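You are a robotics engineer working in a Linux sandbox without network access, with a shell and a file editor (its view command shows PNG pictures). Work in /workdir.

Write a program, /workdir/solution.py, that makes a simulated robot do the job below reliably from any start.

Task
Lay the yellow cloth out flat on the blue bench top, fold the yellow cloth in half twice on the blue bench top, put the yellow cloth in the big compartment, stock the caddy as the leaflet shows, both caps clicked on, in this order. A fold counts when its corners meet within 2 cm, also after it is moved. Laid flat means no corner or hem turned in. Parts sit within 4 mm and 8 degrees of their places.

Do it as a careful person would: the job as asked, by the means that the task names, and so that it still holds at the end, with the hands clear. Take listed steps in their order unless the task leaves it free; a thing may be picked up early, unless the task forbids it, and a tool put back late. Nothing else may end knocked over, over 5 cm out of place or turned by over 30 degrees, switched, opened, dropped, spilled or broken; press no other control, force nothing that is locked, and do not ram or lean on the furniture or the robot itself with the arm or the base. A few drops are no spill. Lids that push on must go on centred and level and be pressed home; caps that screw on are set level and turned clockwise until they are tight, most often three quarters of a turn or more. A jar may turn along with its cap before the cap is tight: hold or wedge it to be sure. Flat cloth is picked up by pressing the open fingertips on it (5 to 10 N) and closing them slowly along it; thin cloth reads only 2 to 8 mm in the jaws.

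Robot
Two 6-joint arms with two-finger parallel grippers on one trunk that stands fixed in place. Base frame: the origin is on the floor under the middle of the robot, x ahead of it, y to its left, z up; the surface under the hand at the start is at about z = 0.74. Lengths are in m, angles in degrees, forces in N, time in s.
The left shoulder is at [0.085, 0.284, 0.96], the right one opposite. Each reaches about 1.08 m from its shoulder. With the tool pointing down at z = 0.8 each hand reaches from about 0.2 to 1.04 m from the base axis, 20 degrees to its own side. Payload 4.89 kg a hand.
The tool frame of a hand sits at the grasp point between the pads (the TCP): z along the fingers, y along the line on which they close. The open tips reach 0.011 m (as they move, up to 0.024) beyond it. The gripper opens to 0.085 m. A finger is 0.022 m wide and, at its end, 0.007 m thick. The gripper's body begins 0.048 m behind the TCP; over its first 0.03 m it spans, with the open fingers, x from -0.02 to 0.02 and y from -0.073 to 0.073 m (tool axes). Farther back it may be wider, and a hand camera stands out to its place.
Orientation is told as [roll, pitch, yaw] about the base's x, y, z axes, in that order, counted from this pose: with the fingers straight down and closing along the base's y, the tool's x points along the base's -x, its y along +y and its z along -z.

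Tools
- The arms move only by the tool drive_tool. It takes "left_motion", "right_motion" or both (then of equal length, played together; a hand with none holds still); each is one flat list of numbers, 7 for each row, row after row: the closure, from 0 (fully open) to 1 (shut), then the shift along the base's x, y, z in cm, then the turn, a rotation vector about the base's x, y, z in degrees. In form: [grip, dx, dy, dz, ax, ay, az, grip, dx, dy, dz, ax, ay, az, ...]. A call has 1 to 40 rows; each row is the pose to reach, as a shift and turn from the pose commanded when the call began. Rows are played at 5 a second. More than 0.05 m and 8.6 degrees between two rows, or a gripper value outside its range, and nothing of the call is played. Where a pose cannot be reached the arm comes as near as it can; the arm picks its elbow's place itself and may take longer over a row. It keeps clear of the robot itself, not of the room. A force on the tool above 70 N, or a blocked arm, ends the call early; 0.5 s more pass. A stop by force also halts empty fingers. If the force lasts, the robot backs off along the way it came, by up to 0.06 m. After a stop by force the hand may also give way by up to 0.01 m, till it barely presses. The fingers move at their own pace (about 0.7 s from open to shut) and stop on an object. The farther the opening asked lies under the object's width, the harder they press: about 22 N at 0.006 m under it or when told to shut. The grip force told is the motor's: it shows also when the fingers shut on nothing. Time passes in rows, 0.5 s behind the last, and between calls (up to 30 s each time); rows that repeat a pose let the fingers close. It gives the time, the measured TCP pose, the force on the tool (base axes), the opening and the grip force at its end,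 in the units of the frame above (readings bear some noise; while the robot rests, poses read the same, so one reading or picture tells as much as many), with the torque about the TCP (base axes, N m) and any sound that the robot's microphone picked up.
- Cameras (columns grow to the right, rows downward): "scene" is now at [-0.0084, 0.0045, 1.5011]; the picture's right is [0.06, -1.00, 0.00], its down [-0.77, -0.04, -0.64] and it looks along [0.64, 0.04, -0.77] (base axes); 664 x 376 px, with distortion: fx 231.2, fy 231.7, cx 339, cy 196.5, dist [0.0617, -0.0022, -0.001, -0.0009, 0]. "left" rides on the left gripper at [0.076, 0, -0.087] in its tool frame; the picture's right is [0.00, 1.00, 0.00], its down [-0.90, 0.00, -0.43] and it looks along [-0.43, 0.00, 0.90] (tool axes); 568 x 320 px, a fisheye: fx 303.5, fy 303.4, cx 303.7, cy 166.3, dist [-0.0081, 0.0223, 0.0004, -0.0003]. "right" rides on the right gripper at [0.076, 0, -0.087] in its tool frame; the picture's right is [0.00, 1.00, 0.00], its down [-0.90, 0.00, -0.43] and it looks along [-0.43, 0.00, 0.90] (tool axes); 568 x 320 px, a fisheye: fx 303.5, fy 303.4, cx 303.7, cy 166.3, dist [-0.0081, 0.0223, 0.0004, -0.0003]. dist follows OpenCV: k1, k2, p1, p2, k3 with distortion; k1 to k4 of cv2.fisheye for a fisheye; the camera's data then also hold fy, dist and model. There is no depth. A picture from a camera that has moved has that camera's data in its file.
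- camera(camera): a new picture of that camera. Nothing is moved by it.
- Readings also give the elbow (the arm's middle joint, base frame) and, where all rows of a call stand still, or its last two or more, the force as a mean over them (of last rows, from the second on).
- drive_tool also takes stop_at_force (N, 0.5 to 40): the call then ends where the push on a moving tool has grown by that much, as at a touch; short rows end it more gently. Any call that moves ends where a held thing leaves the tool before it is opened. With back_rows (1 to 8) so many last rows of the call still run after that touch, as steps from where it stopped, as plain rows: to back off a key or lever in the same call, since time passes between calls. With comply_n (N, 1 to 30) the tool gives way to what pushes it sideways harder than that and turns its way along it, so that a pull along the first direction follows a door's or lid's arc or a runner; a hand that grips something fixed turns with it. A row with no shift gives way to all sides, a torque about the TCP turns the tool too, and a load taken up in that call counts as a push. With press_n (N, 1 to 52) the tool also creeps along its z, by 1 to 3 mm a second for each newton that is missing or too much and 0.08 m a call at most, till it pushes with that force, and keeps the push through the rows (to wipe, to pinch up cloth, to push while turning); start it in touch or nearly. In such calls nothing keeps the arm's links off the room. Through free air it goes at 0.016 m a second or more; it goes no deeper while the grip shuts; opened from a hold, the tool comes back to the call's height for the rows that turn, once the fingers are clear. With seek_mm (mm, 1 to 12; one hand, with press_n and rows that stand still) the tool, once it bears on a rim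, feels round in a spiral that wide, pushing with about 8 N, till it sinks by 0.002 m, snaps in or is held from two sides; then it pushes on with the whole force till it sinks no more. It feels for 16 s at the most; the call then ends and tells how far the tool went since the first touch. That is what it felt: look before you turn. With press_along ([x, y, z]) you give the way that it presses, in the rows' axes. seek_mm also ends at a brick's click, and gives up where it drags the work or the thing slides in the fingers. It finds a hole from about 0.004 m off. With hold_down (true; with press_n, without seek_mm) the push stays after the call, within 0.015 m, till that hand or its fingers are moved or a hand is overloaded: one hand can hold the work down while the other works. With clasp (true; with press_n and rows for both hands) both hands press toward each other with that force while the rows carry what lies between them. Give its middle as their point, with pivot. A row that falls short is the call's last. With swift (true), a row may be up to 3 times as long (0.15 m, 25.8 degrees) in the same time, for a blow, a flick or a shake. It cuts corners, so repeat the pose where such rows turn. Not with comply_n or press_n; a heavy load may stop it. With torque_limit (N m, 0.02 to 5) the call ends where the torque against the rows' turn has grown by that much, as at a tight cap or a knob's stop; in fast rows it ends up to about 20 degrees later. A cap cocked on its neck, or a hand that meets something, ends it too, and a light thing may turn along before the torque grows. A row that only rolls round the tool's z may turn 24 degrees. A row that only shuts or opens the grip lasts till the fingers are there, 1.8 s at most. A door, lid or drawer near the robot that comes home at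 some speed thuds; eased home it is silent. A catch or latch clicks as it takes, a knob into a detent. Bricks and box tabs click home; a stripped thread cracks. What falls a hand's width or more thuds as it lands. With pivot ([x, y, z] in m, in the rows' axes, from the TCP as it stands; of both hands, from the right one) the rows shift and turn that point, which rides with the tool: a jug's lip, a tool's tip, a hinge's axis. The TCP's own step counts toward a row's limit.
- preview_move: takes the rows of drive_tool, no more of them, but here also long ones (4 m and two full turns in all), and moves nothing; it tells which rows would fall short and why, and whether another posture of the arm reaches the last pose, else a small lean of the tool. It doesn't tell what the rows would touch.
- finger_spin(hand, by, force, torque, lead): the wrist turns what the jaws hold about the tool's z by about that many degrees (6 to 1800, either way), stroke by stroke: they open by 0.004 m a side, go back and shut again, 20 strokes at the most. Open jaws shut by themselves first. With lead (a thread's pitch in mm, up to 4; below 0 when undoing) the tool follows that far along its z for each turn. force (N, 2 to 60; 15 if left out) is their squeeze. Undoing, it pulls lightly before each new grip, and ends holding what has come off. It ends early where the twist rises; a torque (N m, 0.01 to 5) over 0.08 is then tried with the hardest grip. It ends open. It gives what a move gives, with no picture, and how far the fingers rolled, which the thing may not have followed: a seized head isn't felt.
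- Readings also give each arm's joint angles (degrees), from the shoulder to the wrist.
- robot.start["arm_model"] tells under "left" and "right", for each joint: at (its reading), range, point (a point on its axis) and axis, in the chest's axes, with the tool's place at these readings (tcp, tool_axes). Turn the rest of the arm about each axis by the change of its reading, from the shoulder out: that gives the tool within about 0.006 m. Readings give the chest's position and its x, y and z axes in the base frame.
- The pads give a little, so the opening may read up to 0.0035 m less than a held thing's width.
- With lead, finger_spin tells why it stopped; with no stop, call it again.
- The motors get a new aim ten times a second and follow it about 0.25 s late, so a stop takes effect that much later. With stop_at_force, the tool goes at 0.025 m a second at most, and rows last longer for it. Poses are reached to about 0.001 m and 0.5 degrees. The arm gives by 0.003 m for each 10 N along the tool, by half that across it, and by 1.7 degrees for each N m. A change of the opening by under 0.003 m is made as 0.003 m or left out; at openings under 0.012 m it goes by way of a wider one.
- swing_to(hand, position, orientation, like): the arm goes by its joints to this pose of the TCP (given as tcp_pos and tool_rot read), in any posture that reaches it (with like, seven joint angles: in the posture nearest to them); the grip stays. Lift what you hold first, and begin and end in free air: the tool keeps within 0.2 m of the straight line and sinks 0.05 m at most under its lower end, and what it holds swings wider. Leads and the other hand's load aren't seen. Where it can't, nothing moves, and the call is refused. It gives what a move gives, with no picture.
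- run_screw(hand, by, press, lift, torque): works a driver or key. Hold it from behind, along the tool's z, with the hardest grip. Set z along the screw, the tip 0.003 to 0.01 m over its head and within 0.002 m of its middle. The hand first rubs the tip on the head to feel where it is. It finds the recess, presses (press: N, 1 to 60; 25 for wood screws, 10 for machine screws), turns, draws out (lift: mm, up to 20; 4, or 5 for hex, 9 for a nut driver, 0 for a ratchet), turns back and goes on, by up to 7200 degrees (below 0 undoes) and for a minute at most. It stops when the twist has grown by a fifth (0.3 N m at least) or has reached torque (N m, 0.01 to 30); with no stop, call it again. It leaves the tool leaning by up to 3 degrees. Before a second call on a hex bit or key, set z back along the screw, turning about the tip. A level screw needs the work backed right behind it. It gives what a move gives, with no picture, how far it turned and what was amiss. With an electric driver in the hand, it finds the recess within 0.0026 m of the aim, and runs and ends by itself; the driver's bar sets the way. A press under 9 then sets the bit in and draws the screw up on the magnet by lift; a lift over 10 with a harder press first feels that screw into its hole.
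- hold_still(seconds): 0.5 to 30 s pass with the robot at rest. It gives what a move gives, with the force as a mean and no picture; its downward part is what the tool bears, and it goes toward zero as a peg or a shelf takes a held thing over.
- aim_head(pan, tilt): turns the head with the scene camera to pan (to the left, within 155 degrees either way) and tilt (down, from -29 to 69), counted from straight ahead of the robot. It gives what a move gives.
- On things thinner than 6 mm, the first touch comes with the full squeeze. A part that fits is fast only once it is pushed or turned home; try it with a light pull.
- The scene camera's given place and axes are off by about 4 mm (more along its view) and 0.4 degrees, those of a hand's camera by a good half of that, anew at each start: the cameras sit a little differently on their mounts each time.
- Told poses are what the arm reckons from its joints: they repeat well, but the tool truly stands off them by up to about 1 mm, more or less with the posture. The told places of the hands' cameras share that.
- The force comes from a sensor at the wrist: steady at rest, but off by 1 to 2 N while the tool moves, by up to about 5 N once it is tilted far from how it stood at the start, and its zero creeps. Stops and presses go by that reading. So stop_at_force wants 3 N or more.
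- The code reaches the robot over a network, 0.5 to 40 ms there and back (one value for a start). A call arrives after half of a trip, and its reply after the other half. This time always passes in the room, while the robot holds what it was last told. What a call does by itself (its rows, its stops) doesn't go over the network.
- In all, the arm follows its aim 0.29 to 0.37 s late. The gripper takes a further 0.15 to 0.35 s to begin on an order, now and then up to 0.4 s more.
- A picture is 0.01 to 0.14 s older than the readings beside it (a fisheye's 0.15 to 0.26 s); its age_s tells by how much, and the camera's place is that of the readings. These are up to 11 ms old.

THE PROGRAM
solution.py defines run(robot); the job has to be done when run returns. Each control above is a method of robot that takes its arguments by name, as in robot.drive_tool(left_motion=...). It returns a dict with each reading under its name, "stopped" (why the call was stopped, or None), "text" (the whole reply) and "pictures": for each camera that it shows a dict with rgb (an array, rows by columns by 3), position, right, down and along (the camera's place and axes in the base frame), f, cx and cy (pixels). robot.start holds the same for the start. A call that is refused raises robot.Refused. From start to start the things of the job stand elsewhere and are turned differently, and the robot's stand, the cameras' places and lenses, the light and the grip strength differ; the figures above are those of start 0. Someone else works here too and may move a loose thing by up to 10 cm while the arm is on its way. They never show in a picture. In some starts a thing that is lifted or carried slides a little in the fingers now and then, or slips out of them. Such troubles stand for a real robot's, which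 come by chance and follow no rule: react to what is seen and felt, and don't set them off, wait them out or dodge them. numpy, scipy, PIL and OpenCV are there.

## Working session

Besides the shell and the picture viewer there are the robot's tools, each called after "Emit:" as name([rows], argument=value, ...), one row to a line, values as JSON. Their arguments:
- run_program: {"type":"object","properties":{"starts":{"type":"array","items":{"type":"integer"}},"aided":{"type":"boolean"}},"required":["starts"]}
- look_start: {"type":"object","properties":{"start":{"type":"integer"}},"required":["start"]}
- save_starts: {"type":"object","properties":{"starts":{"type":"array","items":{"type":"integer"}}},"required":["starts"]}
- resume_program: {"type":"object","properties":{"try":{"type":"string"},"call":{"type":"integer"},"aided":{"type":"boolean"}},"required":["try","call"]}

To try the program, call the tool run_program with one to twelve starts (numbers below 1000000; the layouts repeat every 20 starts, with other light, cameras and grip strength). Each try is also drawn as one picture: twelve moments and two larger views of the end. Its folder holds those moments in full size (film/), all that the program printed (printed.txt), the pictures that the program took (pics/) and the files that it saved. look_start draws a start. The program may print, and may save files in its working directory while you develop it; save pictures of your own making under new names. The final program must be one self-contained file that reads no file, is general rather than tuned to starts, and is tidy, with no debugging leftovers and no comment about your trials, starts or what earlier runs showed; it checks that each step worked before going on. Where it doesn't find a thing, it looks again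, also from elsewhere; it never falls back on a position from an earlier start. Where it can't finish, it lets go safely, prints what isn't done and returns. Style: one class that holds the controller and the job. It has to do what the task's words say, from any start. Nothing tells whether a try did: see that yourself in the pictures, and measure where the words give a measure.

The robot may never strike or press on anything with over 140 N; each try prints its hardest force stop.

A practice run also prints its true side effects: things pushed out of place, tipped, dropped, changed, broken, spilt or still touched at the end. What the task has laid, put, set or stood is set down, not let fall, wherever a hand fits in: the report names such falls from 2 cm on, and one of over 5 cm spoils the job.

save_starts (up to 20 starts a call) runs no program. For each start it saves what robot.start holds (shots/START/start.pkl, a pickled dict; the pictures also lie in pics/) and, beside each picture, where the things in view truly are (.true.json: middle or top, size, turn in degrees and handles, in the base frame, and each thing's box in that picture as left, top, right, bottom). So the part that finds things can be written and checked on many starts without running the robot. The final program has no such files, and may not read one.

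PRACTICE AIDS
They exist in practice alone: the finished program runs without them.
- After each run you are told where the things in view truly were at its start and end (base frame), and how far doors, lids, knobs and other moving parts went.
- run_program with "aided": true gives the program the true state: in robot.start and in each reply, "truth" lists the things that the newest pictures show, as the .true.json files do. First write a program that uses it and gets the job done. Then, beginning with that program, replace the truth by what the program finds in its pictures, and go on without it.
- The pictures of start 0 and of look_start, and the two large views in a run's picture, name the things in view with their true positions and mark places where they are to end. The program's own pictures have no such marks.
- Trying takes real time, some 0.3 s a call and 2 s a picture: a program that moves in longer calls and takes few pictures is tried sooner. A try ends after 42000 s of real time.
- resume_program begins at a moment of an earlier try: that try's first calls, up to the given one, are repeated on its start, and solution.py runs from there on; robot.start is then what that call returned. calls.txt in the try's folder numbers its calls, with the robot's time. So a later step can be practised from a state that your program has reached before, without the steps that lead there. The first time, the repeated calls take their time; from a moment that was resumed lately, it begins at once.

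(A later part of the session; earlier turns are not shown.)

```bash
cd /workdir && cat src/00_head.py src/10_geom.py
```

```text
"""Lay out, fold and stow the yellow cloth, then stock the cleaning caddy."""
import itertools
import math
from types import SimpleNamespace

import cv2
import numpy as np
from scipy import ndimage, optimize
from scipy.spatial.transform import Rotation

HANDS = ("left", "right")
SIDE = {"left": 1, "right": -1}
UP = np.array([0.0, 0.0, 1.0])
BENCH_Z = 0.74

# The robot.
ARM_BASE = {"left": np.array([0.06, 0.42, 0.96]), "right": np.array([0.06, -0.42, 0.96])}
ARM_LENGTH, WRIST_ASIDE, WRIST_LINK, TOOL_LENGTH = 0.817, 0.134, 0.1, 0.242
FULL_OPENING = 0.085
TIP = 0.024                                      # shut fingertips beyond the TCP
CAMERA_AT = np.array([-0.076, 0.0, 0.087])       # from the TCP of a hand that points down
CAMERA_TILT = 25.4
CALIBRATION_STANDS = {"left": ((0.18, 0), (0.15, -80), (0.15, 80), (0.32, 0)), "right": ((0.18, 60), (0.32, 0), (0.2, -20))}

# The cloth.
CLOTH, CLOTH_THICK = 0.295, 0.00105
HEM_BITE = 0.035                                 # how much cloth a pinch at a single hem takes
GATHER = 0.012                                   # slack that each hand makes before two pinches at pointed places
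END_OPENING, END_BITE = 0.034, 0.027             # a pinch at the end of the halved cloth, and how much it takes
FOLD_OPENING, FOLD_BITES = 0.028, (0.015, 0.013, 0.017, 0.011)      # the same at the outer fold, try after try
FOLD_DRAW = 0.004                                # drawing the top layer back by so much raises that fold off the bench
STRIP_HEADING, OVERHANG = 100, 0.030             # the halved cloth lies askew, one open corner out over the bench's edge
TRAIL = 0.131                                    # how far its open side ends behind the fingertips that draw it
SCOOP_HEADING, SCOOP_LEAN, SCOOP_TWIST = -80, 52, 12      # the right hand as it takes that corner, its camera clear of the trunk
SCOOP_OPENING, SCOOP_BITE = 0.082, 0.024
SCOOP_TRACK = 0.017                              # how far its lower fingertip's middle keeps from the edge
AXLE = 0.13                                      # how far behind the fingertips the folded cloth turns when it is drawn
LAYS = 24                                        # tries at laying it flat
SURVEY_HEIGHT = 0.33                             # the least height from which it is looked at

# Ways of laying the held cloth down: how far the fingertips are before their goal, how high, and how they lean back.
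LAY_BY_POINTS = ((0.38, 0.32, 0), (0.38, 0.294, 0), (0.282, 0.27, 0), (0.13, 0.122, 0), (0.015, 0.015, 0), (0, 0.009, 0))
LAY_BY_HEM = ((0.315, 0.295, 0), (0.315, 0.269, 0), (0.257, 0.245, 0), (0.119, 0.111, 0), (0.015, 0.015, 0), (0, 0.005, 0))
LAY_BY_ONE_POINT = ((0.42, 0.43, 0), (0.39, 0.38, 0), (0.18, 0.17, 0), (0, 0.009, 0))
# The arc of the second fold: the share of the way, the fingertips' height, how far the right hand has rolled over,
# and how far the left one leans to let the right wrist pass.
FOLD_ARC = ((0.06, 0.04, 0, 6), (0.25, 0.085, 0, 12), (0.5, 0.108, 4, 14), (0.77, 0.075, 20, 10), (0.9, 0.036, 32, 4), (1, 0.009, 38, 0))

# The caddy. Its own axes run from its middle toward the insert, and to the left of that.
CADDY_HALF, CADDY_RIM, CADDY_FLOOR = (0.16, 0.1), 0.773, 0.748
INSERT_AT, INSERT_HALF, INSERT_TOP = (0.0975, 0.0), (0.0565, 0.094), 0.77
COMPARTMENT_AT, COMPARTMENT_HALF = (-0.059, 0.0), 0.094
HOLES = {"dust puffer": (0.128, 0.06, 0.01512), "spray bottle": (0.072, 0.06, 0.01714),
         "swab tube": (0.128, 0.0, 0.01212), "key brush": (0.072, 0.0, 0.01212), "gel pot": (0.1, -0.062, 0.02507)}
TRAY_HALF, TRAY_RIM, TRAY_FLOOR = (0.18, 0.045), 0.752, 0.744


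# Colours as the logarithms of red over green, blue over green and brightness (the insert has 180): means, spreads.
COLOURS = {
    "red": ((1.25, -0.04, 5.1), (0.35, 0.15, 0.6)), "black": ((0.0, 0.0, 3.75), (0.2, 0.12, 0.35)),
    "blue": ((-0.42, 0.57, 4.9), (0.17, 0.13, 0.7)), "sky": ((-0.42, 0.22, 5.05), (0.25, 0.15, 0.45)),
    "white": ((0.0, -0.01, 5.5), (0.08, 0.08, 0.45)), "purple": ((0.42, 0.66, 4.9), (0.18, 0.2, 0.7)),
    "orange": ((0.47, -0.86, 5.5), (0.15, 0.25, 0.5)), "green": ((-0.28, -0.21, 4.25), (0.16, 0.16, 0.4)),
    "brown": ((0.13, -0.085, 4.4), (0.06, 0.06, 0.3)), "steel": ((0.0, -0.02, 4.5), (0.12, 0.1, 0.5)),
}


def round_part(profile, rims, bands, mark, grip, squeeze=6, lean=0):
    """A turned part, in mm: (height, radius) pairs, its sharp rims, where its colours end, its most telling spot,
    the height at which it is held with how far the fingers reach past that, and how they squeeze and lean."""
    heights, radii = np.array(profile, float).T / 1000
    return SimpleNamespace(
        heights=heights, radii=radii, height=heights[-1], rims=np.array(rims) / 1000, bands=bands,
        mark=mark / 1000, colour=next(name for top, name in bands if top >= mark),
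        grip=grip[0] / 1000, depth=grip[1] / 1000, width=2 * np.interp(grip[0] / 1000, heights, radii),
        squeeze=squeeze / 1000, lean=lean)


# In the leaflet's order.
PARTS = {
    "dust puffer": round_part(
        [(0, 14), (25, 14), (32, 17.7), (40, 21), (50, 22.5), (60, 21), (68, 16.7), (74, 10.5), (77, 5.5), (82, 5), (112, 2)],
        [0], [(77, "red"), (112, "black")], mark=50, grip=(50, 14), squeeze=12, lean=28),
    "spray bottle": round_part(
        [(0, 16), (70, 16), (75, 14.3), (78, 11.5), (81, 11.5), (81.1, 9), (89, 9), (89.1, 6), (100, 6)],
        [0], [(78, "sky"), (100, "white")], mark=88, grip=(54, 10)),
    "spray cap": round_part([(0, 11), (24, 11)], [0, 24], [(24, "blue")], mark=15, grip=(18, 11)),
    "swab tube": round_part([(0, 11), (70, 11), (70.1, 9.7), (79, 9.7)], [0], [(79, "white")], mark=72, grip=(52, 10)),
    "key brush": round_part(
        [(0, 10.7), (48, 10.7), (49, 10), (60, 10), (76, 13), (81, 11.5), (83, 8)],
        [0], [(48, "green"), (59, "steel"), (83, "brown")], mark=74, grip=(42, 11)),
    "tube cap": round_part([(0, 12), (16, 12)], [0, 16], [(16, "purple")], mark=11, grip=(11, 7)),
    "gel pot": round_part(
        [(0, 24), (30, 24), (30.1, 25), (44, 25)], [0, 30.1, 44], [(30, "steel"), (44, "orange")], mark=40, grip=(36, 7)),
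}
CAP_SEATS = {"spray cap": ("spray bottle", 0.081), "tube cap": ("swab tube", 0.071)}


# ---------------------------------------------------------------- geometry

def unit(v):
    v = np.asarray(v, float)
    return v / (np.linalg.norm(v, axis=-1, keepdims=True) + 1e-12)


def dist(a, b):
    return float(np.linalg.norm(np.asarray(a, float) - b))


def xyz(xy, z):
    return np.array([xy[0], xy[1], z], float)


def heading(v):
    return math.degrees(math.atan2(v[1], v[0]))


def way(degrees):
    return np.array([math.cos(math.radians(degrees)), math.sin(math.radians(degrees))])


def across(v):
    """The plane vector v turned a quarter to the left."""
    return np.array([-v[1], v[0]])


def wrap(degrees, period=360.0):
    return (degrees + period / 2) % period - period / 2


def placed(frame, local):
    """Points given in a frame (x, y, yaw), in the base's axes."""
    local = np.asarray(local, float)
    return frame[:2] + local[..., :1] * way(frame[2]) + local[..., 1:2] * way(frame[2] + 90)


def seen_from(frame, points):
    """Points of the base's plane in a frame's own axes."""
    return (np.asarray(points)[..., :2] - frame[:2]) @ np.array([way(frame[2]), way(frame[2] + 90)]).T


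def yawed(degrees):
    return Rotation.from_euler("z", degrees, degrees=True)


def pitched(degrees):
    return Rotation.from_euler("y", degrees, degrees=True)


def yaw_of(rot):
    return wrap(heading(rot.apply([0, 1, 0])) - 90)


def rectangle(half, step=0.004):
    """Points round a rectangle about the origin."""
    corners = np.array([(1, 1), (-1, 1), (-1, -1), (1, -1), (1, 1)]) * half
    return np.vstack([np.linspace(a, b, round(dist(a, b) / step), endpoint=False) for a, b in zip(corners, corners[1:])])


def bezier(*points, count=16):
    """Points along the smooth curve that these points steer."""
    shares, order = np.linspace(0, 1, count)[:, None], len(points) - 1
    return sum(math.comb(order, k) * shares ** k * (1 - shares) ** (order - k) * point for k, point in enumerate(points))


def at_height(points, z):
    return np.insert(np.asarray(points, float), 2, z, -1)


def leaned(rot, toward, degrees):
    """rot, tipped so that the fingers point by so many degrees toward a direction in the plane."""
    axis = np.cross(-UP, xyz(unit(toward[:2]), 0))
    return Rotation.from_rotvec(axis * degrees, degrees=True) * rot


def closure(opening):
    return float(np.clip(1 - opening / FULL_OPENING, 0, 1))


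def tip_reach(opening):
    """How far the fingertips reach beyond the TCP; they swing on an arc as they open."""
    return 0.0245 - 0.057 + math.sqrt(0.057 ** 2 - (opening / 2 - 0.0055) ** 2)


def hand_boxes(opening):
    """Boxes (low corner, high corner) that cover a hand that points down, from its TCP."""
    half, tip = opening / 2, -tip_reach(opening)
    boxes = [(0.011, half + 0.008, 0.0, 0.005), (0.011, half + 0.016, 0.005, 0.035), (0.02, half + 0.028, 0.035, 0.048),
             (0.02, min(half + 0.045, 0.073), 0.048, 0.062), (0.02, 0.073, 0.062, 0.098), (0.045, 0.073, 0.098, 0.13),
             (0.05, 0.05, 0.13, 0.33)]
    camera = (-0.105, -0.03, 0.061), (-0.04, 0.03, 0.125)
    return np.array([((-x, -y, tip + low), (x, y, tip + high)) for x, y, low, high in boxes] + [camera])


def hand_points(pos, rot, opening, count=2):
    shares = np.array(list(itertools.product(np.linspace(0, 1, count), repeat=3)))
    return pos + rot.apply(np.vstack([low + shares * (high - low) for low, high in hand_boxes(opening)]))


def hand_clearance(points, pos, rot, opening):
    """How far a hand keeps from some points."""
    local, boxes = rot.inv().apply(points - pos)[:, None], hand_boxes(opening)
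    return float(np.linalg.norm(np.maximum(np.maximum(boxes[:, 0] - local, local - boxes[:, 1]), 0), axis=-1).min())


def arm_heading(hand, wrist):
    """The direction of the plane in which the arm stands when its wrist is at this place."""
    wrist = wrist - ARM_BASE[hand]
    aside = math.asin(WRIST_ASIDE / max(np.hypot(*wrist[:2]), WRIST_ASIDE))
    return heading(wrist) + SIDE[hand] * math.degrees(aside)


def arm_slack(hand, pos, rot):
    """How far the arm is from being stretched out, or from meeting the body, with the tool at this pose."""
    fingers = rot.apply(-UP)
    wrist = pos - TOOL_LENGTH * fingers
    normal = xyz(way(arm_heading(hand, wrist) + 90), 0)
    joint = wrist + SIDE[hand] * WRIST_ASIDE * normal - WRIST_LINK * unit(np.cross(fingers, normal))
    return min(ARM_LENGTH - dist(joint, ARM_BASE[hand]), dist(wrist[:2], ARM_BASE[hand][:2]) - 0.262 + 0.22 * (pos[2] - 0.78))


def within_reach(hand, pos, rot, toward=None, slack=0.015):
    """rot, leaned away from the arm's base (or toward a direction) or back as little as the reach needs."""
    if toward is None:
        toward = pos - ARM_BASE[hand] if dist(pos[:2], ARM_BASE[hand][:2]) > 0.55 else way(180)
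    best = -np.inf, rot
    for degrees in range(0, 60, 2):
        turn = leaned(rot, toward, degrees)
        best = max(best, (arm_slack(hand, pos, turn), turn), key=lambda choice: choice[0])
        if best[0] >= slack:
            break
    return best[1]


def tips_at(hand, tip, rot):
    """The pose that has the shut fingertips at a place, leaning as far as the reach needs."""
    rot = within_reach(hand, tip + TIP * rot.apply(UP), rot, slack=0.02)
    return tip + TIP * rot.apply(UP), rot


def lay_stations(ends, rots, forward, path, aside=0.0):
    """The hands' poses along a way of laying the cloth down, which leads forward to {hand: its end}."""
    return [{hand: tips_at(hand, xyz(end - back * forward + [0, aside], BENCH_Z + up), leaned(rots[hand], -forward, lean))
             for hand, end in ends.items()} for back, up, lean in path]


def scoop_pose(tip, opening):
    """The pose of the right hand as it points along the bench's edge, with its lower fingertip at a place."""
    rot = leaned(yawed(SCOOP_HEADING + 90), way(SCOOP_HEADING), SCOOP_LEAN) * yawed(SCOOP_TWIST)
    return tip + rot.apply([0, -opening / 2, tip_reach(max(opening, 0.011))]), rot


def scoop_path(hem):
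    """The lower fingertip's way down past an overhanging hem, in under it and up."""
    return [xyz(hem + [0, aside], BENCH_Z + up)
            for aside, up in ((0.014, 0.04), (0.014, -0.044), (-SCOOP_BITE, -0.044), (-SCOOP_BITE, 0.002))]


# ---------------------------------------------------------------- cameras

def finger_shadow(view, pos, rot, opening):
    """The pixels that a hand's own fingers hide."""
    shadow = np.zeros(view.rgb.shape[:2], np.uint8)
    half, tip = opening / 2, -tip_reach(opening)
    pieces = ([(0.011, half, half + 0.0075, tip), (0.011, half, half + 0.012, tip + 0.036)],
              [(0.013, half + 0.002, half + 0.022, tip + 0.035), (0.018, half, half + 0.04, tip + 0.06)])
    for side, piece in itertools.product((1, -1), pieces):
        points = [(x, side * y, z) for wide, *ys, z in piece for x in (-wide, wide) for y in ys]
        cv2.fillConvexPoly(shadow, cv2.convexHull(np.int32(project(view, pos + rot.apply(points)).round())), 1)
    return grown(shadow, 2)


def make_view(picture):
    u, _, vt = np.linalg.svd(np.array([picture["right"], picture["down"], picture["along"]], float))
    return SimpleNamespace(
        rgb=np.asarray(picture["rgb"], np.float32), origin=np.array(picture["position"], float),
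        axes=u @ vt, focal=np.array([picture["f"], picture.get("fy", picture["f"])], float),
        centre=np.array([picture["cx"], picture["cy"]], float),
        dist=np.r_[np.array(picture.get("dist", []), float), np.zeros(5)][:5],
        fisheye=picture.get("model") == "fisheye", valid=np.ones(np.shape(picture["rgb"])[:2], np.float32))


def project(view, points):
    x, y, z = np.moveaxis((np.asarray(points, float) - view.origin) @ view.axes.T, -1, 0)
    k = view.dist
    if view.fisheye:
        r = np.hypot(x, y) + 1e-12
        angle = np.arctan2(r, z)
        scale = angle * np.polyval([k[3], k[2], k[1], k[0], 1], angle ** 2) / r
        u, v = x * scale, y * scale
    else:
        x, y = x / np.maximum(z, 1e-3), y / np.maximum(z, 1e-3)
        r2 = np.minimum(x * x + y * y, 9.0)
        scale = np.polyval([k[4], k[1], k[0], 1], r2)
        u = x * scale + 2 * k[2] * x * y + k[3] * (r2 + 2 * x * x)
        v = y * scale + 2 * k[3] * x * y + k[2] * (r2 + 2 * y * y)
    return np.stack([u, v], -1) * view.focal + view.centre


def trimmed(view, trim):
    """The view with its camera shifted and turned a little, in the camera's own axes."""
    return SimpleNamespace(**{**vars(view), "origin": view.origin + trim[:3] @ view.axes,
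                              "axes": Rotation.from_rotvec(trim[3:]).as_matrix() @ view.axes})


def read_picture(image, uv, outside=0.0):
    """The values of a picture, or of a map of its size, at a row or a table of pixels."""
    values = cv2.remap(image, np.float32(uv).reshape(-1, uv.shape[-2], 2), None, cv2.INTER_LINEAR, borderValue=outside)
    return values.reshape(uv.shape[:-1] + image.shape[2:])


def make_grid(centre, half, step):
    """A map of a level plane: rows run along x, columns along y."""
    half = np.broadcast_to(np.asarray(half, float), 2)
    shape = tuple(int(n) for n in np.round(2 * half / step))
    corner = np.asarray(centre[:2], float) - half + step / 2
    return SimpleNamespace(corner=corner, step=step, shape=shape,
                           xy=corner + step * np.moveaxis(np.indices(shape), 0, -1))


def read_map(grid, image, xy, outside=0.0):
    cells = (np.asarray(xy, float) - grid.corner) / grid.step
    values = ndimage.map_coordinates(np.asarray(image, np.float32), cells.reshape(-1, 2).T, order=1, cval=outside)
    return values.reshape(cells.shape[:-1])


def from_above(view, grid, z=BENCH_Z):
    """The picture redrawn on a level plane; black where the camera doesn't see it."""
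    return read_picture(view.rgb, project(view, at_height(grid.xy, z)))


def blobs(mask, least=1):
    """The connected parts of a mask, largest first."""
    labels, count = ndimage.label(mask)
    sizes = np.bincount(labels.ravel(), minlength=count + 1)[1:]
    return [labels == k + 1 for k in np.argsort(-sizes) if sizes[k] >= least]


def disc(radius):
    radius = int(round(radius))
    return cv2.getStructuringElement(cv2.MORPH_ELLIPSE, (2 * radius + 1, 2 * radius + 1))


def grown(mask, radius):
    return cv2.dilate(mask.astype(np.uint8), disc(radius)) > 0


def shrunk(mask, radius):
    return cv2.erode(mask.astype(np.uint8), disc(radius)) > 0
```

```bash
cd /workdir && cat src/20_clothvis.py src/40_motion.py src/80_job.py src/90_main.py; sed -n 248,266p src/50_cloth.py
```

```text
# ---------------------------------------------------------------- seeing the cloth

def yellowness(rgb):
    """Above 0 on yellow, about 0 on grey and below 0 on blue, whatever the brightness."""
    r, g, b = np.moveaxis(rgb, -1, 0)
    return (np.minimum(r, g) - b) / (r + g + b + 30)


def is_bench(rgb, blueness=0.055):
    r, g, b = np.moveaxis(rgb, -1, 0)
    return ((b - r) / (r + g + b + 30) > blueness) & (g > r) & (b > 25)


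def cloth_mask(rgb, step):
    """The cloth in a picture from above with cells of this size."""
    smooth = cv2.GaussianBlur(rgb, (0, 0), max(0.5, 0.0008 / step))
    yellow = yellowness(smooth)
    hue = smooth[..., 1] / (smooth[..., 0] + 1)
    parts = [m for m in blobs((yellow > 0.17) & (hue > 0.55), 0.0006 / step ** 2) if np.median(hue[m]) > 0.62]
    if not parts:
        return np.zeros(yellow.shape, bool)
    main = max(parts, key=lambda m: m.sum() * min(np.median(hue[m]) - 0.6, 0.1))
    near = grown(main, max(1, 0.003 / step))
    return ndimage.binary_fill_holes(main | (near & (yellow > 0.09)))


def outline(grid, mask):
    """The mask's outer edge, anticlockwise, with a point every millimetre."""
    found = cv2.findContours(mask.astype(np.uint8), cv2.RETR_EXTERNAL, cv2.CHAIN_APPROX_NONE)[0]
    edge = max(found, key=len)[:, 0, ::-1] * grid.step + grid.corner
    edge = ndimage.gaussian_filter1d(edge, 1.0, axis=0, mode="wrap")
    if np.sum(edge[:, 0] * np.roll(edge[:, 1], -1) - edge[:, 1] * np.roll(edge[:, 0], -1)) < 0:
        edge = edge[::-1]
    edge = np.vstack([edge, edge[:1]])
    run = np.r_[0, np.cumsum(np.linalg.norm(np.diff(edge, axis=0), axis=1))]
    marks = np.arange(0, run[-1], 0.001)
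    return np.stack([np.interp(marks, run, edge[:, k]) for k in range(2)], -1)


def fit_line(points):
    """A line through the points: a point on it, its direction (first to last) and the worst miss."""
    middle = points.mean(0)
    direction = np.linalg.eigh((points - middle).T @ (points - middle))[1][:, 1]
    direction = direction * np.sign(direction @ (points[-1] - points[0]) + 1e-12)
    return middle, direction, float(np.abs((points - middle) @ across(direction)).max())


def crossing(p, u, q, v):
    return p + u * ((q - p) @ across(v)) / (u @ across(v) + 1e-12)


def outline_corners(edge, bare):
    """The pointed places of an outline. bare(points) tells where the cloth is seen to end."""
    count, span = len(edge), 10
    back, forth = unit(np.roll(edge, span, 0) - edge), unit(np.roll(edge, -span, 0) - edge)
    angle = np.degrees(np.arctan2(forth[:, 0] * back[:, 1] - forth[:, 1] * back[:, 0], (back * forth).sum(1))) % 360
    outside = edge + 0.005 * unit((np.roll(edge, -2, 0) - np.roll(edge, 2, 0)) @ [[0, -1], [1, 0]])
    free = bare(outside) > 0.5
    corners = []
    for i in np.flatnonzero((angle < 140) & (angle <= ndimage.minimum_filter1d(angle, 17, mode="wrap"))):
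        if free[(i + np.arange(-9, 10)) % count].mean() < 0.75:
            continue
        arms = []
        for side in (1, -1):
            points = edge[(i + side * np.arange(3, 28)) % count]
            length = 9
            while length + 3 < len(points) and fit_line(points[:length + 3])[2] < 0.001 + 0.012 * length / 1000:
                length += 3
            arms.append(fit_line(points[:length])[:2])
        (p, u), (q, v) = arms
        opening = math.degrees(math.atan2(across(u) @ v, u @ v)) % 360
        tip = crossing(p, u, q, v) if 25 < opening < 155 else edge[i]
        blunt = float(np.linalg.norm(edge[(i + np.arange(-6, 7)) % count] - tip, axis=1).min())
        corners.append(SimpleNamespace(at=tip if blunt < 0.004 else edge[i], inward=unit(u + v), angle=opening))
    return corners


def picture_corners(view, grid):
    """The cloth's mask, where there is none for sure, and its outline's corners, as one picture shows them."""
    mask = cloth_mask(from_above(view, grid), grid.step)
    bare = (read_picture(view.valid, project(view, at_height(grid.xy, BENCH_Z))) > 0.9) & ~mask
    return mask, bare, outline_corners(outline(grid, mask), lambda p: read_map(grid, bare, p)) if mask.any() else []


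def sight_lines_meet(first, p, second, q):
    """Where the lines from two cameras to points of the bench come closest, and how close."""
    u, v = unit(xyz(p, BENCH_Z) - first.origin), unit(xyz(q, BENCH_Z) - second.origin)
    s, t = np.linalg.lstsq(np.stack([u, -v], 1), second.origin - first.origin, rcond=None)[0]
    a, b = first.origin + s * u, second.origin + t * v
    return (a + b) / 2, dist(a, b)


def see_cloth(views, centre):
    """The cloth's footprint and pointed places, with their heights, from two pictures."""
    grid = make_grid(centre, 0.3, 0.001)
    (mask_a, bare_a, corners_a), (mask_b, bare_b, corners_b) = (picture_corners(v, grid) for v in views)
    parts = blobs((mask_a | mask_b) & ~bare_a & ~bare_b, 1500)
    if not parts:
        return None
    pairs = []
    for a, b in itertools.product(corners_a, corners_b):
        point, miss = sight_lines_meet(views[0], a.at, views[1], b.at)
        height = point[2] - BENCH_Z
        if miss < 0.004 and -0.008 < height < 0.06 and a.inward @ b.inward > 0.75:
            pairs.append((miss + 0.05 * abs(height), a, b, point))
    corners, used = [], set()
    for _, a, b, point in sorted(pairs, key=lambda pair: pair[0]):
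        if id(a) not in used and id(b) not in used:
            used |= {id(a), id(b)}
            corners.append(SimpleNamespace(at=point[:2], inward=unit(a.inward + b.inward),
                                           odds=true_corner_odds((a.angle + b.angle) / 2, point[2] - BENCH_Z)))
    mask, edge = parts[0], outline(grid, parts[0])
    centre = grid.xy[mask].mean(0)
    for angle in range(0, 360, 30):
        tip = edge[np.argmax(edge @ way(angle))]
        if all(dist(tip, corner.at) > 0.03 for corner in corners):
            near = grid.xy[mask & (np.linalg.norm(grid.xy - tip, axis=-1) < 0.03)]
            corners.append(SimpleNamespace(at=tip, inward=unit(near.mean(0) - tip), odds=0.0))
    return SimpleNamespace(grid=grid, mask=mask, edge=edge, corners=corners, centre=centre, quad=fit_quad(edge),
                           spread=mask.sum() * (grid.step / CLOTH) ** 2)


def true_corner_odds(angle, height):
    """How likely a pointed place is one of the cloth's own corners: those tend to be sharp and to lie low."""
    return 1 / (1 + math.exp(0.055 * (angle - 90) + 260 * np.clip(height, 0, 0.012) - 1.1))


def fit_quad(edge):
    """Four straight sides for an outline: their corners, anticlockwise, and how far the outline strays from them."""
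    corners = cv2.boxPoints(cv2.minAreaRect(np.float32(1000 * edge))).astype(float) / 1000
    if across(corners[1] - corners[0]) @ (corners[2] - corners[1]) < 0:
        corners = corners[::-1]
    for _ in range(2):
        lines = []
        for a, b in zip(corners, np.roll(corners, -1, 0)):
            along, inward = seen_from(np.r_[a, heading(b - a)], edge).T
            points = edge[(np.abs(along / dist(a, b) - 0.5) < 0.4) & (np.abs(inward) < 0.03)]
            if len(points) < 0.5 * dist(a, b) / 0.001:
                return None
            lines.append(fit_line(points))
        corners = np.array([crossing(*before[:2], *line[:2]) for before, line in zip(lines[-1:] + lines, lines)])
    return SimpleNamespace(corners=corners, sides=np.linalg.norm(np.roll(corners, -1, 0) - corners, axis=1),
                           wavy=max(line[2] for line in lines),
                           blunt=np.linalg.norm(edge - corners[:, None], axis=-1).min(1))


def corners_from(cloth, facing):
    """The corners of the cloth's outline, anticlockwise, beginning with the side that faces a direction."""
    corners = cloth.quad.corners
    return np.roll(corners, -np.argmax(unit(np.roll(corners, -1, 0) - corners) @ across(facing)), 0)


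def reach_of(cloth, start, direction, breadth=0.012):
    """Where the cloth ends on a track that leads from a place in a direction."""
    along, aside = seen_from(np.r_[start, heading(direction)], cloth.edge).T
    return start + along[np.abs(aside) < max(breadth, np.abs(aside).min() + 0.004)].max() * direction


def end_seen(view, start, direction):
    """Where a picture shows the cloth to end on a short track that leads from a place in a direction."""
    track = start + np.arange(-0.02, 0.02, 0.0002)[:, None] * direction
    yellow = yellowness(read_picture(view.rgb, project(view, at_height(track, BENCH_Z + 0.002)))) > 0.1
    return track[np.flatnonzero(yellow).max()] if yellow.any() else start


def is_flat(cloth, retries):
    """Tells if the cloth lies flat, no corner or hem turned in. A tip that stays curled through retries is let pass."""
    quad, leeway = cloth.quad, min(retries, 4)
    return (quad is not None and cloth.spread > 0.992 - 0.003 * leeway
            and quad.sides.min() > CLOTH - 0.007 - 0.001 * leeway and np.ptp(quad.sides) < 0.01 + 0.0005 * leeway
            and quad.blunt.max() < 0.0065 + 0.0013 * leeway and quad.wavy < 0.0045 + 0.0007 * leeway)


def curled_corners(cloth):
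    """The corners that a cloth lacks which is otherwise spread: where they should be, and by how much they fall short."""
    quad = cloth.quad
    if quad is None or cloth.spread < 0.95 or quad.sides.min() < CLOTH - 0.015:
        return []
    return [(corner, blunt) for corner, blunt in zip(quad.corners, quad.blunt) if blunt > 0.006]


def is_halved(cloth):
    """Tells if the outline is that of a cloth folded once; the end that overhangs the bench may droop."""
    quad = cloth.quad
    if quad is None or quad.wavy > 0.014:
        return False
    excess = np.sort(quad.sides) - CLOTH * np.array([0.5, 0.5, 1, 1])
    return -0.02 < excess.min() and excess.max() < 0.017


def is_quartered(cloth, raised=0.0):
    """Tells if the outline is as square and as small as corners that meet leave it; lying raised, it looks larger."""
    quad = cloth.quad
    return (quad is not None and quad.wavy < 0.005 and np.ptp(quad.sides) < 0.013
            and -0.012 < quad.sides.max() / (1 + raised / SURVEY_HEIGHT) - CLOTH / 2 < 0.0085)


def runs_along(cloth, a, b):
    """The share of the straight line between two places that follows the cloth's outline."""
    line = np.linspace(a, b, 20)
    return float((np.linalg.norm(line[:, None] - cloth.edge[::3], axis=-1).min(1) < 0.009).mean())


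def has_moved(cloth, view, spot):
    """Tells if a picture shows the cloth's outline near a spot elsewhere than it was."""
    grid = make_grid(spot, 0.08, 0.002)
    top, was = from_above(view, grid, BENCH_Z + 0.003), read_map(cloth.grid, cloth.mask, grid.xy) > 0.5
    return bool(shrunk(np.where(was, is_bench(top, 0.03), yellowness(top) > 0.17), 3).sum() > 25)


class CaddyJob:
    """The controller of both arms and the job that they do."""

    def __init__(self, robot):
        self.robot = robot
        self.reading = robot.start
        self.pos, self.rot = {}, {}
        self.grip = {hand: closure(self.gap(hand)) if self.gap(hand) > 0.01 else 1.0 for hand in HANDS}
        for hand in HANDS:
            self.adopt_measured_pose(hand)
        self.clicks = 0
        self.trim = {hand: np.zeros(6) for hand in HANDS}
        self.white = None
        self.caddy = self.tray = None
        self.parts, self.stocked = {}, set()
        self.free_grid = make_grid((0.7, 0.0), (0.55, 0.8), 0.004)
        self.free = np.zeros(self.free_grid.shape, bool)
        self.zone = self.bench_edge = self.cloth_at = None
        self.laid_toward = np.zeros(2)
        self.fold_bites = itertools.cycle(FOLD_BITES)

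    # ------------------------------------------------------------ readings

    def gap(self, hand):
        return self.reading[hand + "_finger_gap"]

    def force(self, hand):
        return np.array(self.reading[hand + "_wrist_force"], float)

    def measured(self, hand):
        return (np.array(self.reading[hand + "_tcp_pos"], float),
                Rotation.from_euler("xyz", self.reading[hand + "_tool_rot"], degrees=True))

    def adopt_measured_pose(self, hand):
        """Take the commanded pose from the readings, allowing for how the arm gives under a push."""
        pos, self.rot[hand] = self.measured(hand)
        force, fingers = self.force(hand), self.rot[hand].apply(-UP)
        give = 0.00015 * (force + fingers * (force @ fingers))
        self.pos[hand] = pos - give if np.linalg.norm(force) > 2.5 else pos

    def look(self, camera):
        view = make_view(self.robot.camera(camera=camera)["pictures"][camera])
        if camera in HANDS:
            view = trimmed(view, self.trim[camera])
            view.valid = np.float32(~finger_shadow(view, *self.measured(camera), self.gap(camera)))
        if self.zone is None:
            top = cv2.GaussianBlur(from_above(view, self.free_grid), (0, 0), 0.6)
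            self.free |= is_bench(top) | grown(cloth_mask(top, self.free_grid.step), 2)
        return view

    # ------------------------------------------------------------ moving

    def motion(self, hand, rows):
        return [float(number) for grip, pos, rot in rows
                for number in (grip, *(100 * (pos - self.pos[hand])), *(rot * self.rot[hand].inv()).as_rotvec(degrees=True))]

    def drive(self, rows, **options):
        """Play rows of (closure, position, rotation) for one or both hands; tells if all were played."""
        count = max(map(len, rows.values()))
        for first in range(0, count, 40):
            motions = {}
            for hand, poses in rows.items():
                poses = (poses + poses[-1:] * count)[first:min(first + 40, count)]
                motions[hand + "_motion"] = self.motion(hand, poses)
                self.grip[hand], self.pos[hand], self.rot[hand] = poses[-1]
            self.reading = self.robot.drive_tool(**motions, **options)
            self.clicks += any(sound in str(self.reading.get("heard")) for sound in ("snap", "click"))
            cut_short = bool(self.reading["stopped"])
            for hand in rows:
                pos, rot = self.measured(hand)
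                off, turned = dist(pos, self.pos[hand]), math.degrees((rot * self.rot[hand].inv()).magnitude())
                loaded = np.linalg.norm(self.force(hand)) > 2.5
                cut_short |= "press_n" not in options and (off > 0.008 + 0.01 * loaded or turned > 4)
                cut_short |= "approached as far as" in self.reading["text"]
                if cut_short or "press_n" in options or (not loaded and (off > 0.0015 or turned > 0.8)):
                    self.adopt_measured_pose(hand)
            if cut_short:
                for hand in rows:
                    self.adopt_measured_pose(hand)
                return False
        return True

    def rows_through(self, stations, step=0.04):
        """Rows that lead the hands together through stations, each {hand: (position, rotation, closure)}."""
        now = {hand: (self.pos[hand], self.rot[hand], self.grip[hand]) for hand in set().union(*stations)}
        rows = {hand: [] for hand in now}
        for station in stations:
            goal = {hand: tuple(old if new is None else new
                                for old, new in itertools.zip_longest(now[hand], station.get(hand, ())))
                    for hand in now}
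            turn = {hand: (goal[hand][1] * now[hand][1].inv()).as_rotvec(degrees=True) for hand in now}
            count = max(math.ceil(max(dist(goal[hand][0], now[hand][0]) / step, np.linalg.norm(turn[hand]) / 8, 0.5))
                        for hand in now)
            for hand, share in itertools.product(now, np.arange(1, count + 1) / count):
                rows[hand].append((goal[hand][2], now[hand][0] + share * (goal[hand][0] - now[hand][0]),
                                   Rotation.from_rotvec(share * turn[hand], degrees=True) * now[hand][1]))
            now = goal
        return rows

    def follow(self, *stations, step=0.04, **options):
        """Lead the hands through stations; tells if they got to the last one."""
        return self.drive(self.rows_through(stations, step), **options)

    def move(self, hand, pos=None, rot=None, grip=None, **options):
        return self.follow({hand: (pos, rot, grip)}, **options)

    def route(self, goals, height):
        """Stations that take the hands up to a safe height, across and down to {hand: (position, rotation, closure)}."""
        stations = [{} for _ in range(4)]
        for hand, (pos, rot, *grip) in goals.items():
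            ends = [(xyz(p, max(p[2], height)), r) for p, r in ((self.pos[hand], self.rot[hand]), (pos, rot))]
            yaws = [wrap(yaw_of(r) - arm_heading(hand, p)) + arm_heading(hand, p) for p, r in ends]
            leans = [(yawed(-yaw) * r).as_rotvec() for yaw, (_, r) in zip(yaws, ends)]
            for station, share in zip(stations, np.linspace(0, 1, 4)):
                place, yaw, lean = ((1 - share) * a + share * b for a, b in ((ends[0][0], ends[1][0]), yaws, leans))
                turn = within_reach(hand, place, yawed(yaw) * Rotation.from_rotvec(lean))
                station[hand] = (place, turn, *grip) if share else (place, turn)
        return stations + [goals, goals]

    def can_follow(self, stations):
        """Tells if the arms can pass through stations without meeting each other or the body."""
        motions = {hand + "_motion": self.motion(hand, [(0.5, *station[hand][:2]) for station in stations]) for hand in stations[0]}
        return "fall short" not in self.robot.preview_move(**motions)["text"]

    def draw_back(self, hand, height):
        """Bring a hand a little toward its own shoulder, away from the other one and from the end of its reach."""
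        home = xyz(ARM_BASE[hand][:2] + [0.4, 0.0], max(self.pos[hand][2], height))
        self.move(hand, self.pos[hand] + 0.02 * UP + 0.02 * unit(home - self.pos[hand]))
        self.move(hand, xyz(self.pos[hand], home[2]))
        self.move(hand, self.pos[hand] + min(0.15, dist(home, self.pos[hand])) * unit(home - self.pos[hand]))

    def travel(self, goals, height):
        """Take the hands to their goals over a safe height; where they are held up, draw back and try again."""
        if self.follow(*self.route(goals, height)):
            return True
        for hand in HANDS:
            self.draw_back(hand, height)
        return all(self.follow(*self.route({hand: goal}, height)) for hand, goal in goals.items())

    # ------------------------------------------------------------ the job

    def park(self, *hands):
        self.travel({hand: (xyz((0.42, 0.6 * SIDE[hand]), 1.05), yawed(0), 0.0) for hand in hands}, 0.95)

    def get_ready(self):
        """Find the things of the job and calibrate the hands' cameras; tells if the caddy was measured."""
        self.cloth_at = self.search_cloth()
        if not any(self.find_caddy() and self.calibrate("left") for _ in range(3)):
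            return False
        self.find_parts(list(PARTS))
        self.park("left")
        self.calibrate("right")
        return True

    def stock_caddy(self):
        """Stock the caddy in the leaflet's order; gives the names of the parts that didn't get to their places."""
        self.park("right")
        self.find_caddy()
        self.find_parts(list(PARTS))
        return [name for name in PARTS if not self.stock(name)]

    def run(self):
        undone = ["finding the caddy, and all that follows"]
        try:
            if self.get_ready():
                undone = ["folding and stowing the cloth", "stocking the caddy"]
                if self.put_cloth_away():
                    undone.pop(0)
                undone[-1:] = ["stocking the " + name for name in self.stock_caddy()]
            self.park(*HANDS)
        except self.robot.Refused as refusal:
            print("A call was refused:", refusal)
        print("Not done: " + "; ".join(undone) if undone else "The job is done.")


def run(robot):
    CaddyJob(robot).run()
    def cloth_holds(self, cloth, tried, crosswise):
        """Ways to hold the cloth with both hands: their worth, the grasps, the side's outward direction, if it is a hem.

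        Of a cloth that is nearly spread, the hem is preferred that is likely to be turned, as the sides next to it are short."""
        sides = []
        if cloth.quad and cloth.spread > 0.72:
            ends = [SimpleNamespace(at=at, odds=max(corner.odds * (dist(corner.at, at) < 0.015) for corner in cloth.corners))
                    for at in cloth.quad.corners]
            sides = [(*pair, k) for k in range(4) for pair in itertools.permutations((ends[k], ends[(k + 1) % 4]))]
        for a, b, side in sides + [(a, b, None) for a, b in itertools.permutations(cloth.corners, 2)]:
            apart, hem, line, is_side = dist(a.at, b.at), runs_along(cloth, a.at, b.at), unit(a.at - b.at), side is not None
            if apart < 0.14 or line[1] < -0.25:
                continue
            outward = across(line) * np.sign(across(line) @ (a.at - cloth.centre))
            worth = (a.odds + 0.06 + 0.3 * is_side) * (b.odds + 0.06 + 0.3 * is_side) * (1 + 2 * hem ** 2)
            worth *= 0.15 + math.exp(-((CLOTH - apart) / 0.05) ** 2) if cloth.spread > 0.6 else min(apart, 0.24)
            worth *= (0.05 if apart > 1.05 * CLOTH else 1) * (1 + 0.3 * line[1] + 0.1 * line[0])
            worth *= 4 ** -(hem * outward @ self.laid_toward) * (0.1 + line[0] ** 2 if crosswise else 1)
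            if is_side and cloth.spread > 0.93:
```

```bash
cd /workdir && cat dev/common.py dev/x30.py dev/tail.py build.sh dev/sm2.py; ls runs 2>/dev/null | tail -3; ls | head -40
```

```text
TN={'tube cap':'swab tube cap'}
def st(p,n):
    t=p.truth.get(TN.get(n,n))
    return f"{n}: {f3(np.array(t['centre'])*1000,0)} z{t['foot_top_z']} tilt {t['tilt']}" if t else n+' ?'
def spy(name, fmt=lambda r: ''):
    f=globals()[name]
    def g(*a,**k):
        t0=time.process_time(); r=f(*a,**k); log('   ..',name,fmt(r),'%.1fs'%(time.process_time()-t0)); return r
    globals()[name]=g
def spym(j,name,fmt=str):
    f=getattr(j,name)
    def g(*a,**k):
        r=f(*a,**k); log('  >',name,*[x for x in a if isinstance(x,str)],'->',fmt(r)); return r
    setattr(j,name,g)
def spread(p):
    if 'yellow cloth' not in p.truth: return ''
    C=corners(p); D=np.linalg.norm(C[:,None]-C[None],axis=-1); return f3(D[np.triu_indices(4,1)]*1000,0)+' z'+f3((C[:,2]-.74)*1000,0)+' open %.2f'%p.truth['yellow cloth']['lies_open']
def near(p,q):
    if 'yellow cloth' not in p.truth: return f3(q*1000,0)
    d=np.linalg.norm(corners(p)[:,:2]-q,axis=1); return 'c%d+%.0f'%(d.argmin(),d.min()*1000)
def watch(j,p):
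    def sv(c):
        if c is None: return None
        q=c.quad
        return '%.2f '%c.spread+('' if q is None else f3(q.sides*1000,0)+' wavy %.1f blunt %.1f '%(q.wavy*1000,q.blunt.max()*1000))+'| '+spread(p)
    spym(j,'survey_cloth',sv)
    spym(j,'choose_hold',lambda r:r and ' '.join(near(p,g[0])+'(%.0f)'%yaw_of(r[1][h]) for h,g in r[0].items())+(' whole' if r[3] else '')+(' far' if r[2][0]>0 else ' near'))
    spym(j,'pinch',lambda r:f'{r} {j.gap("left")*1000:.1f} {j.gap("right")*1000:.1f}')
    spym(j,'pull_taut',lambda r:'%.3f'%dist(j.tip_of('left'),j.tip_of('right')))
    spym(j,'lay_down',lambda r:f'{r} {j.gap("left")*1000:.1f} {j.gap("right")*1000:.1f}')
    spym(j,'choose_zone',lambda r:f3(j.zone)+' edge %.3f'%j.bench_edge)
    for n in ('shake_out','fold_once','fold_again','stow','lower_in','in_place','click_on','put_back','find_parts','carry_over','calibrate','find_caddy'): spym(j,n)
    for n in ('pick_up','take_aim'): spym(j,n,lambda r:None if r is None else f3(r*1000,1))
    spy('fit_caddy',lambda r:f3(r[0],4)+f3(r[1]*1000,1)+'%.2f'%r[2]); spy('has_moved',str)
    spym(j,'iron_corner',lambda r:'')
def restore(j,run):
    L=open(f'/workdir/runs/{run}/log.txt').read().split('\n'); import re
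    fits=[[np.array(x.split(),float) for x in re.findall(r'\[([^\]]*)\]',l)] for l in L if '.. fit_caddy' in l]
    j.caddy=fits[1][0]; j.trim={'left':fits[1][1]/1000,'right':fits[2][1]/1000}
    j.zone=np.array([l for l in L if 'choose_zone' in l][0].split('[')[1].split(']')[0].split(),float); j.free[:]=True; j.bench_edge=float([l for l in L if 'choose_zone ->' in l][0].split()[-1])
def cs(p): return ''.join(f3((c-[0,0,.74])*1000,0) for c in corners(p))
def p_edge(run): return pickle.load(open(f'/workdir/runs/{run}/p034.pkl','rb'))['truth']['blue bench top']['top'][0]-0.392
def tips(j): return ' tips '+''.join(f3(j.tip_of(h)*1000-[0,0,740],0) for h in HANDS)
def mx(p): return ' max %.0f'%(1000*np.linalg.norm(corners(p)[:,None]-corners(p),axis=-1).max())
def watch2(j,p,pics=True):
    G=lambda:f'{j.gap("left")*1e3:.1f} {j.gap("right")*1e3:.1f} '
    spym(j,'feel_edge',lambda r:'RES edge %.1f'%(1000*(j.bench_edge-p.truth['blue bench top']['top'][0]+.39)) if 'blue bench top' in p.truth else j.bench_edge)
    spym(j,'can_follow'); spy('end_seen',lambda r:f3(r,4)); sc=j.scoop; ol=j.open_and_leave; ca=j.carry
    def scoop(hem):
        log('RES hem',f3(hem*1000,0),'over',f3(np.sort(j.bench_edge-corners(p)[:,0])[2:]*1000,0)); r=sc(hem); log('RES scoop',r,G(),cs(p),tips(j))
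        if pics: j.look('right')
        return r
    def leave(hands,o,on=(0,0)):
        if np.any(on) or j.tip_of('left')[1]>j.zone[1]+.3: log('RES held',G(),cs(p),mx(p),tips(j))
        if pics and np.any(on) and on[1]<-.01: j.look('left'); j.look('right')
        return ol(hands,o,on)
    def carry(*a,**k):
        if sys._getframe(1).f_code.co_name in('fold_again','stow'):
            log('RES lift',G(),cs(p),tips(j))
            if pics: j.look('left')
        return ca(*a,**k)
    j.scoop=scoop; j.open_and_leave=leave; j.carry=carry
def exp(j, p):
    p.show=False; watch(j,p); watch2(j,p)
    wo=j.work_on
    def work(c,step,*a):
        r=wo(c,step,*a); log('RES',r is not None,cs(p),mx(p)); return r
    j.work_on=work; sk=j.stock
    def stock(n):
        r=sk(n); log('RES',r,st(p,n)); return r
    j.stock=stock; lf=j.lay_flat
    def lay():
        r=lf(); log('RES flat' if r else 'RES notflat',spread(p)); return r
    j.lay_flat=lay; ch=j.choose_hold
    def hold(*a):
        if time.time()-p.t0>5400: raise SystemError('too long')
        return ch(*a)
    j.choose_hold=hold
    j.run()


# ================= DEV ONLY =================
import os, time, sys, pickle, traceback
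START = int(os.getcwd().split('start')[-1]) if 'start' in os.getcwd() else 0
LOG = open('log.txt', 'w', buffering=1) if 'runs' in os.getcwd() else sys.stdout
def log(*a): print(*a, file=LOG)
def f3(v, n=3): return '[' + ' '.join(f'{x:.{n}f}' for x in np.ravel(v)) + ']'
class Proxy:
    def __init__(s, r):
        s.r = r; s.start = r.start; s.Refused = r.Refused; s.n = 0; s.truth = {}; s.keep(r.start); s.t0 = time.time(); s.npic = 0; s.last = None; s.lc = ''; s.show = True
    def keep(s, rep):
        for t in rep.get('truth', []) or []: s.truth[t['name']] = t
    def cloth(s):
        t = s.truth.get('yellow cloth')
        if not t: return ''
        c = np.array(t['own_corners']); c[:, 2] -= 0.74
        return 'cloth ' + ''.join(f3(x * 1000, 0) for x in c) + f" open {t['lies_open']} top {1000*(t['top_z']-.74):.0f}"
    def __getattr__(s, name):
        def call(**kw):
            rep = getattr(s.r, name)(**kw); s.n += 1; s.keep(rep)
            who = sys._getframe(1); names = []
            while who:
                if who.f_code.co_name not in ('drive', 'follow', 'move', 'run', '<module>', 'look', '<listcomp>', '<genexpr>', 'exp', 'g', 'travel', 'carry') and 'solution' in who.f_code.co_filename: names.append(who.f_code.co_name)
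                who = who.f_back
            tag = '<'.join(names[:2])
            if name == 'camera':
                s.npic += 1
                pickle.dump(dict(pic=rep['pictures'][kw['camera']], cam=kw['camera'], truth=dict(s.truth), tag=tag, reading=getattr(s,'last',None)), open(f'p{s.n:03d}.pkl', 'wb'))
                log(f'#{s.n} camera {kw["camera"]} {tag}')
            elif 't' in rep:
                s.last = {k: v for k, v in rep.items() if k not in ('pictures', 'truth', 'text')}
                hs = [h for h in HANDS if h + '_motion' in kw or kw.get('hand') == h] or list(HANDS)
                extra = [f'{k}: {str(v)[:110]}' for k, v in rep.items() if k not in s.start and k not in ('truth', 'pictures') and 'joints allow' not in k and 'mean force' not in k]
                log(f'#{s.n} t{rep["t"]} {tag}', *[f'{h[0].upper()}{f3(rep[h+"_tcp_pos"],4)}{f3(rep[h+"_tool_rot"],0)} F{f3(rep[h+"_wrist_force"],1)} T{f3(rep[h+"_ft_torque"],2)} g{1000*rep[h+"_finger_gap"]:.1f}/{rep[h+"_grasp_force"]:.0f}' for h in hs],
                    ('STOP ' + rep['stopped'][:90]) if rep['stopped'] else '', *extra)
                c = s.cloth()
                if c != getattr(s, 'lc', '') and getattr(s,'show',True): log('      ', c)
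                s.lc = c
            return rep
        return call
def run(robot):
    p = Proxy(robot); job = CaddyJob(p)
    try: exp(job, p)
    except Exception: log(traceback.format_exc()); print(traceback.format_exc()[-90:])
    log('wall', round(time.time() - p.t0))
RUN = int(os.path.basename(os.getcwd())[:3]) if 'runs' in os.getcwd() else 0
def corners(p): return np.array(p.truth['yellow cloth']['own_corners'])
def pinch2(j, G, opening, press=7, slow=0, h=0.83):
    j.travel({k:(xyz(at,BENCH_Z+TIP+0.015),yawed(y),closure(opening)) for k,(at,y) in G.items()},h)
    j.follow({k:(xyz(at,BENCH_Z+TIP+0.003-0.011*(opening/0.085)**2.5),) for k,(at,y) in G.items()},step=0.005)
    seq=[opening,opening]+(list(np.arange(opening-slow,0.0135,-slow)) if slow else [])+[0,0]
    j.drive({k:[(closure(o),j.pos[k],j.rot[k]) for o in seq] for k in G},press_n=press)
#!/bin/sh
cd /workdir
cat src/*.py > solution.py
[ -n "$1" ] && cat dev/tail.py dev/common.py "$1" >> solution.py
python3 -m py_compile solution.py && echo built $(wc -l < solution.py) lines; date
# sm2.py RUN [starts] : passes of the cloth stage, compactly
import sys,glob,re
run=sys.argv[1]
for d in sorted(glob.glob(f'/workdir/runs/{run}_*'),key=lambda d:int(d.split('start')[1])):
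    s=d.split('start')[1]
    if len(sys.argv)>2 and s not in sys.argv[2:]: continue
    L=open(d+'/log.txt').read().split('\n'); o=[]; flat=False; lays=0; n=0
    for l in L:
        if m:=re.match(r'#(\d+) ',l): n=m[1]
        if l.startswith('RES flat') or l.startswith('RES notflat'): o.append(f'\n  [{lays} surveys #{n}] {l[4:].split()[0]} {l.split()[-1]}'); flat=l.startswith('RES flat'); lays=0
        elif m:=re.match(r'  > survey_cloth -> (.*)\| (.*) z.* open',l):
            if flat: o.append(f'\n    S#{n} '+m[1][5:].replace('wavy ','w').replace('blunt ','b')+'| '+m[2])
            else: lays+=1
        elif not flat: continue
        elif l.startswith('  > pinch'): o.append(l[4:].replace(' ->','').replace('True ','').replace(' 85.','/').replace(' 84.','/'))
        elif l.startswith('RES hem'): o.append('over'+l.split('over')[1])
        elif l.startswith('RES scoop'): o.append('scoop '+l.split()[4])
        elif l.startswith('RES held'): o.append(' '.join(l.split()[1:4]))
        elif re.match(r'RES (True|False) \[',l): o.append(l.split()[1]); flat=l.split()[1]=='True'
    print('==',s,'; '.join(o).replace('; \n','\n'),f'(+{lays} surveys)' if lays else '')
057_start107
058_start107
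059_start107
__pycache__
build.sh
dev
pics
runs
shots
solution.py
src
start0
tmp
```

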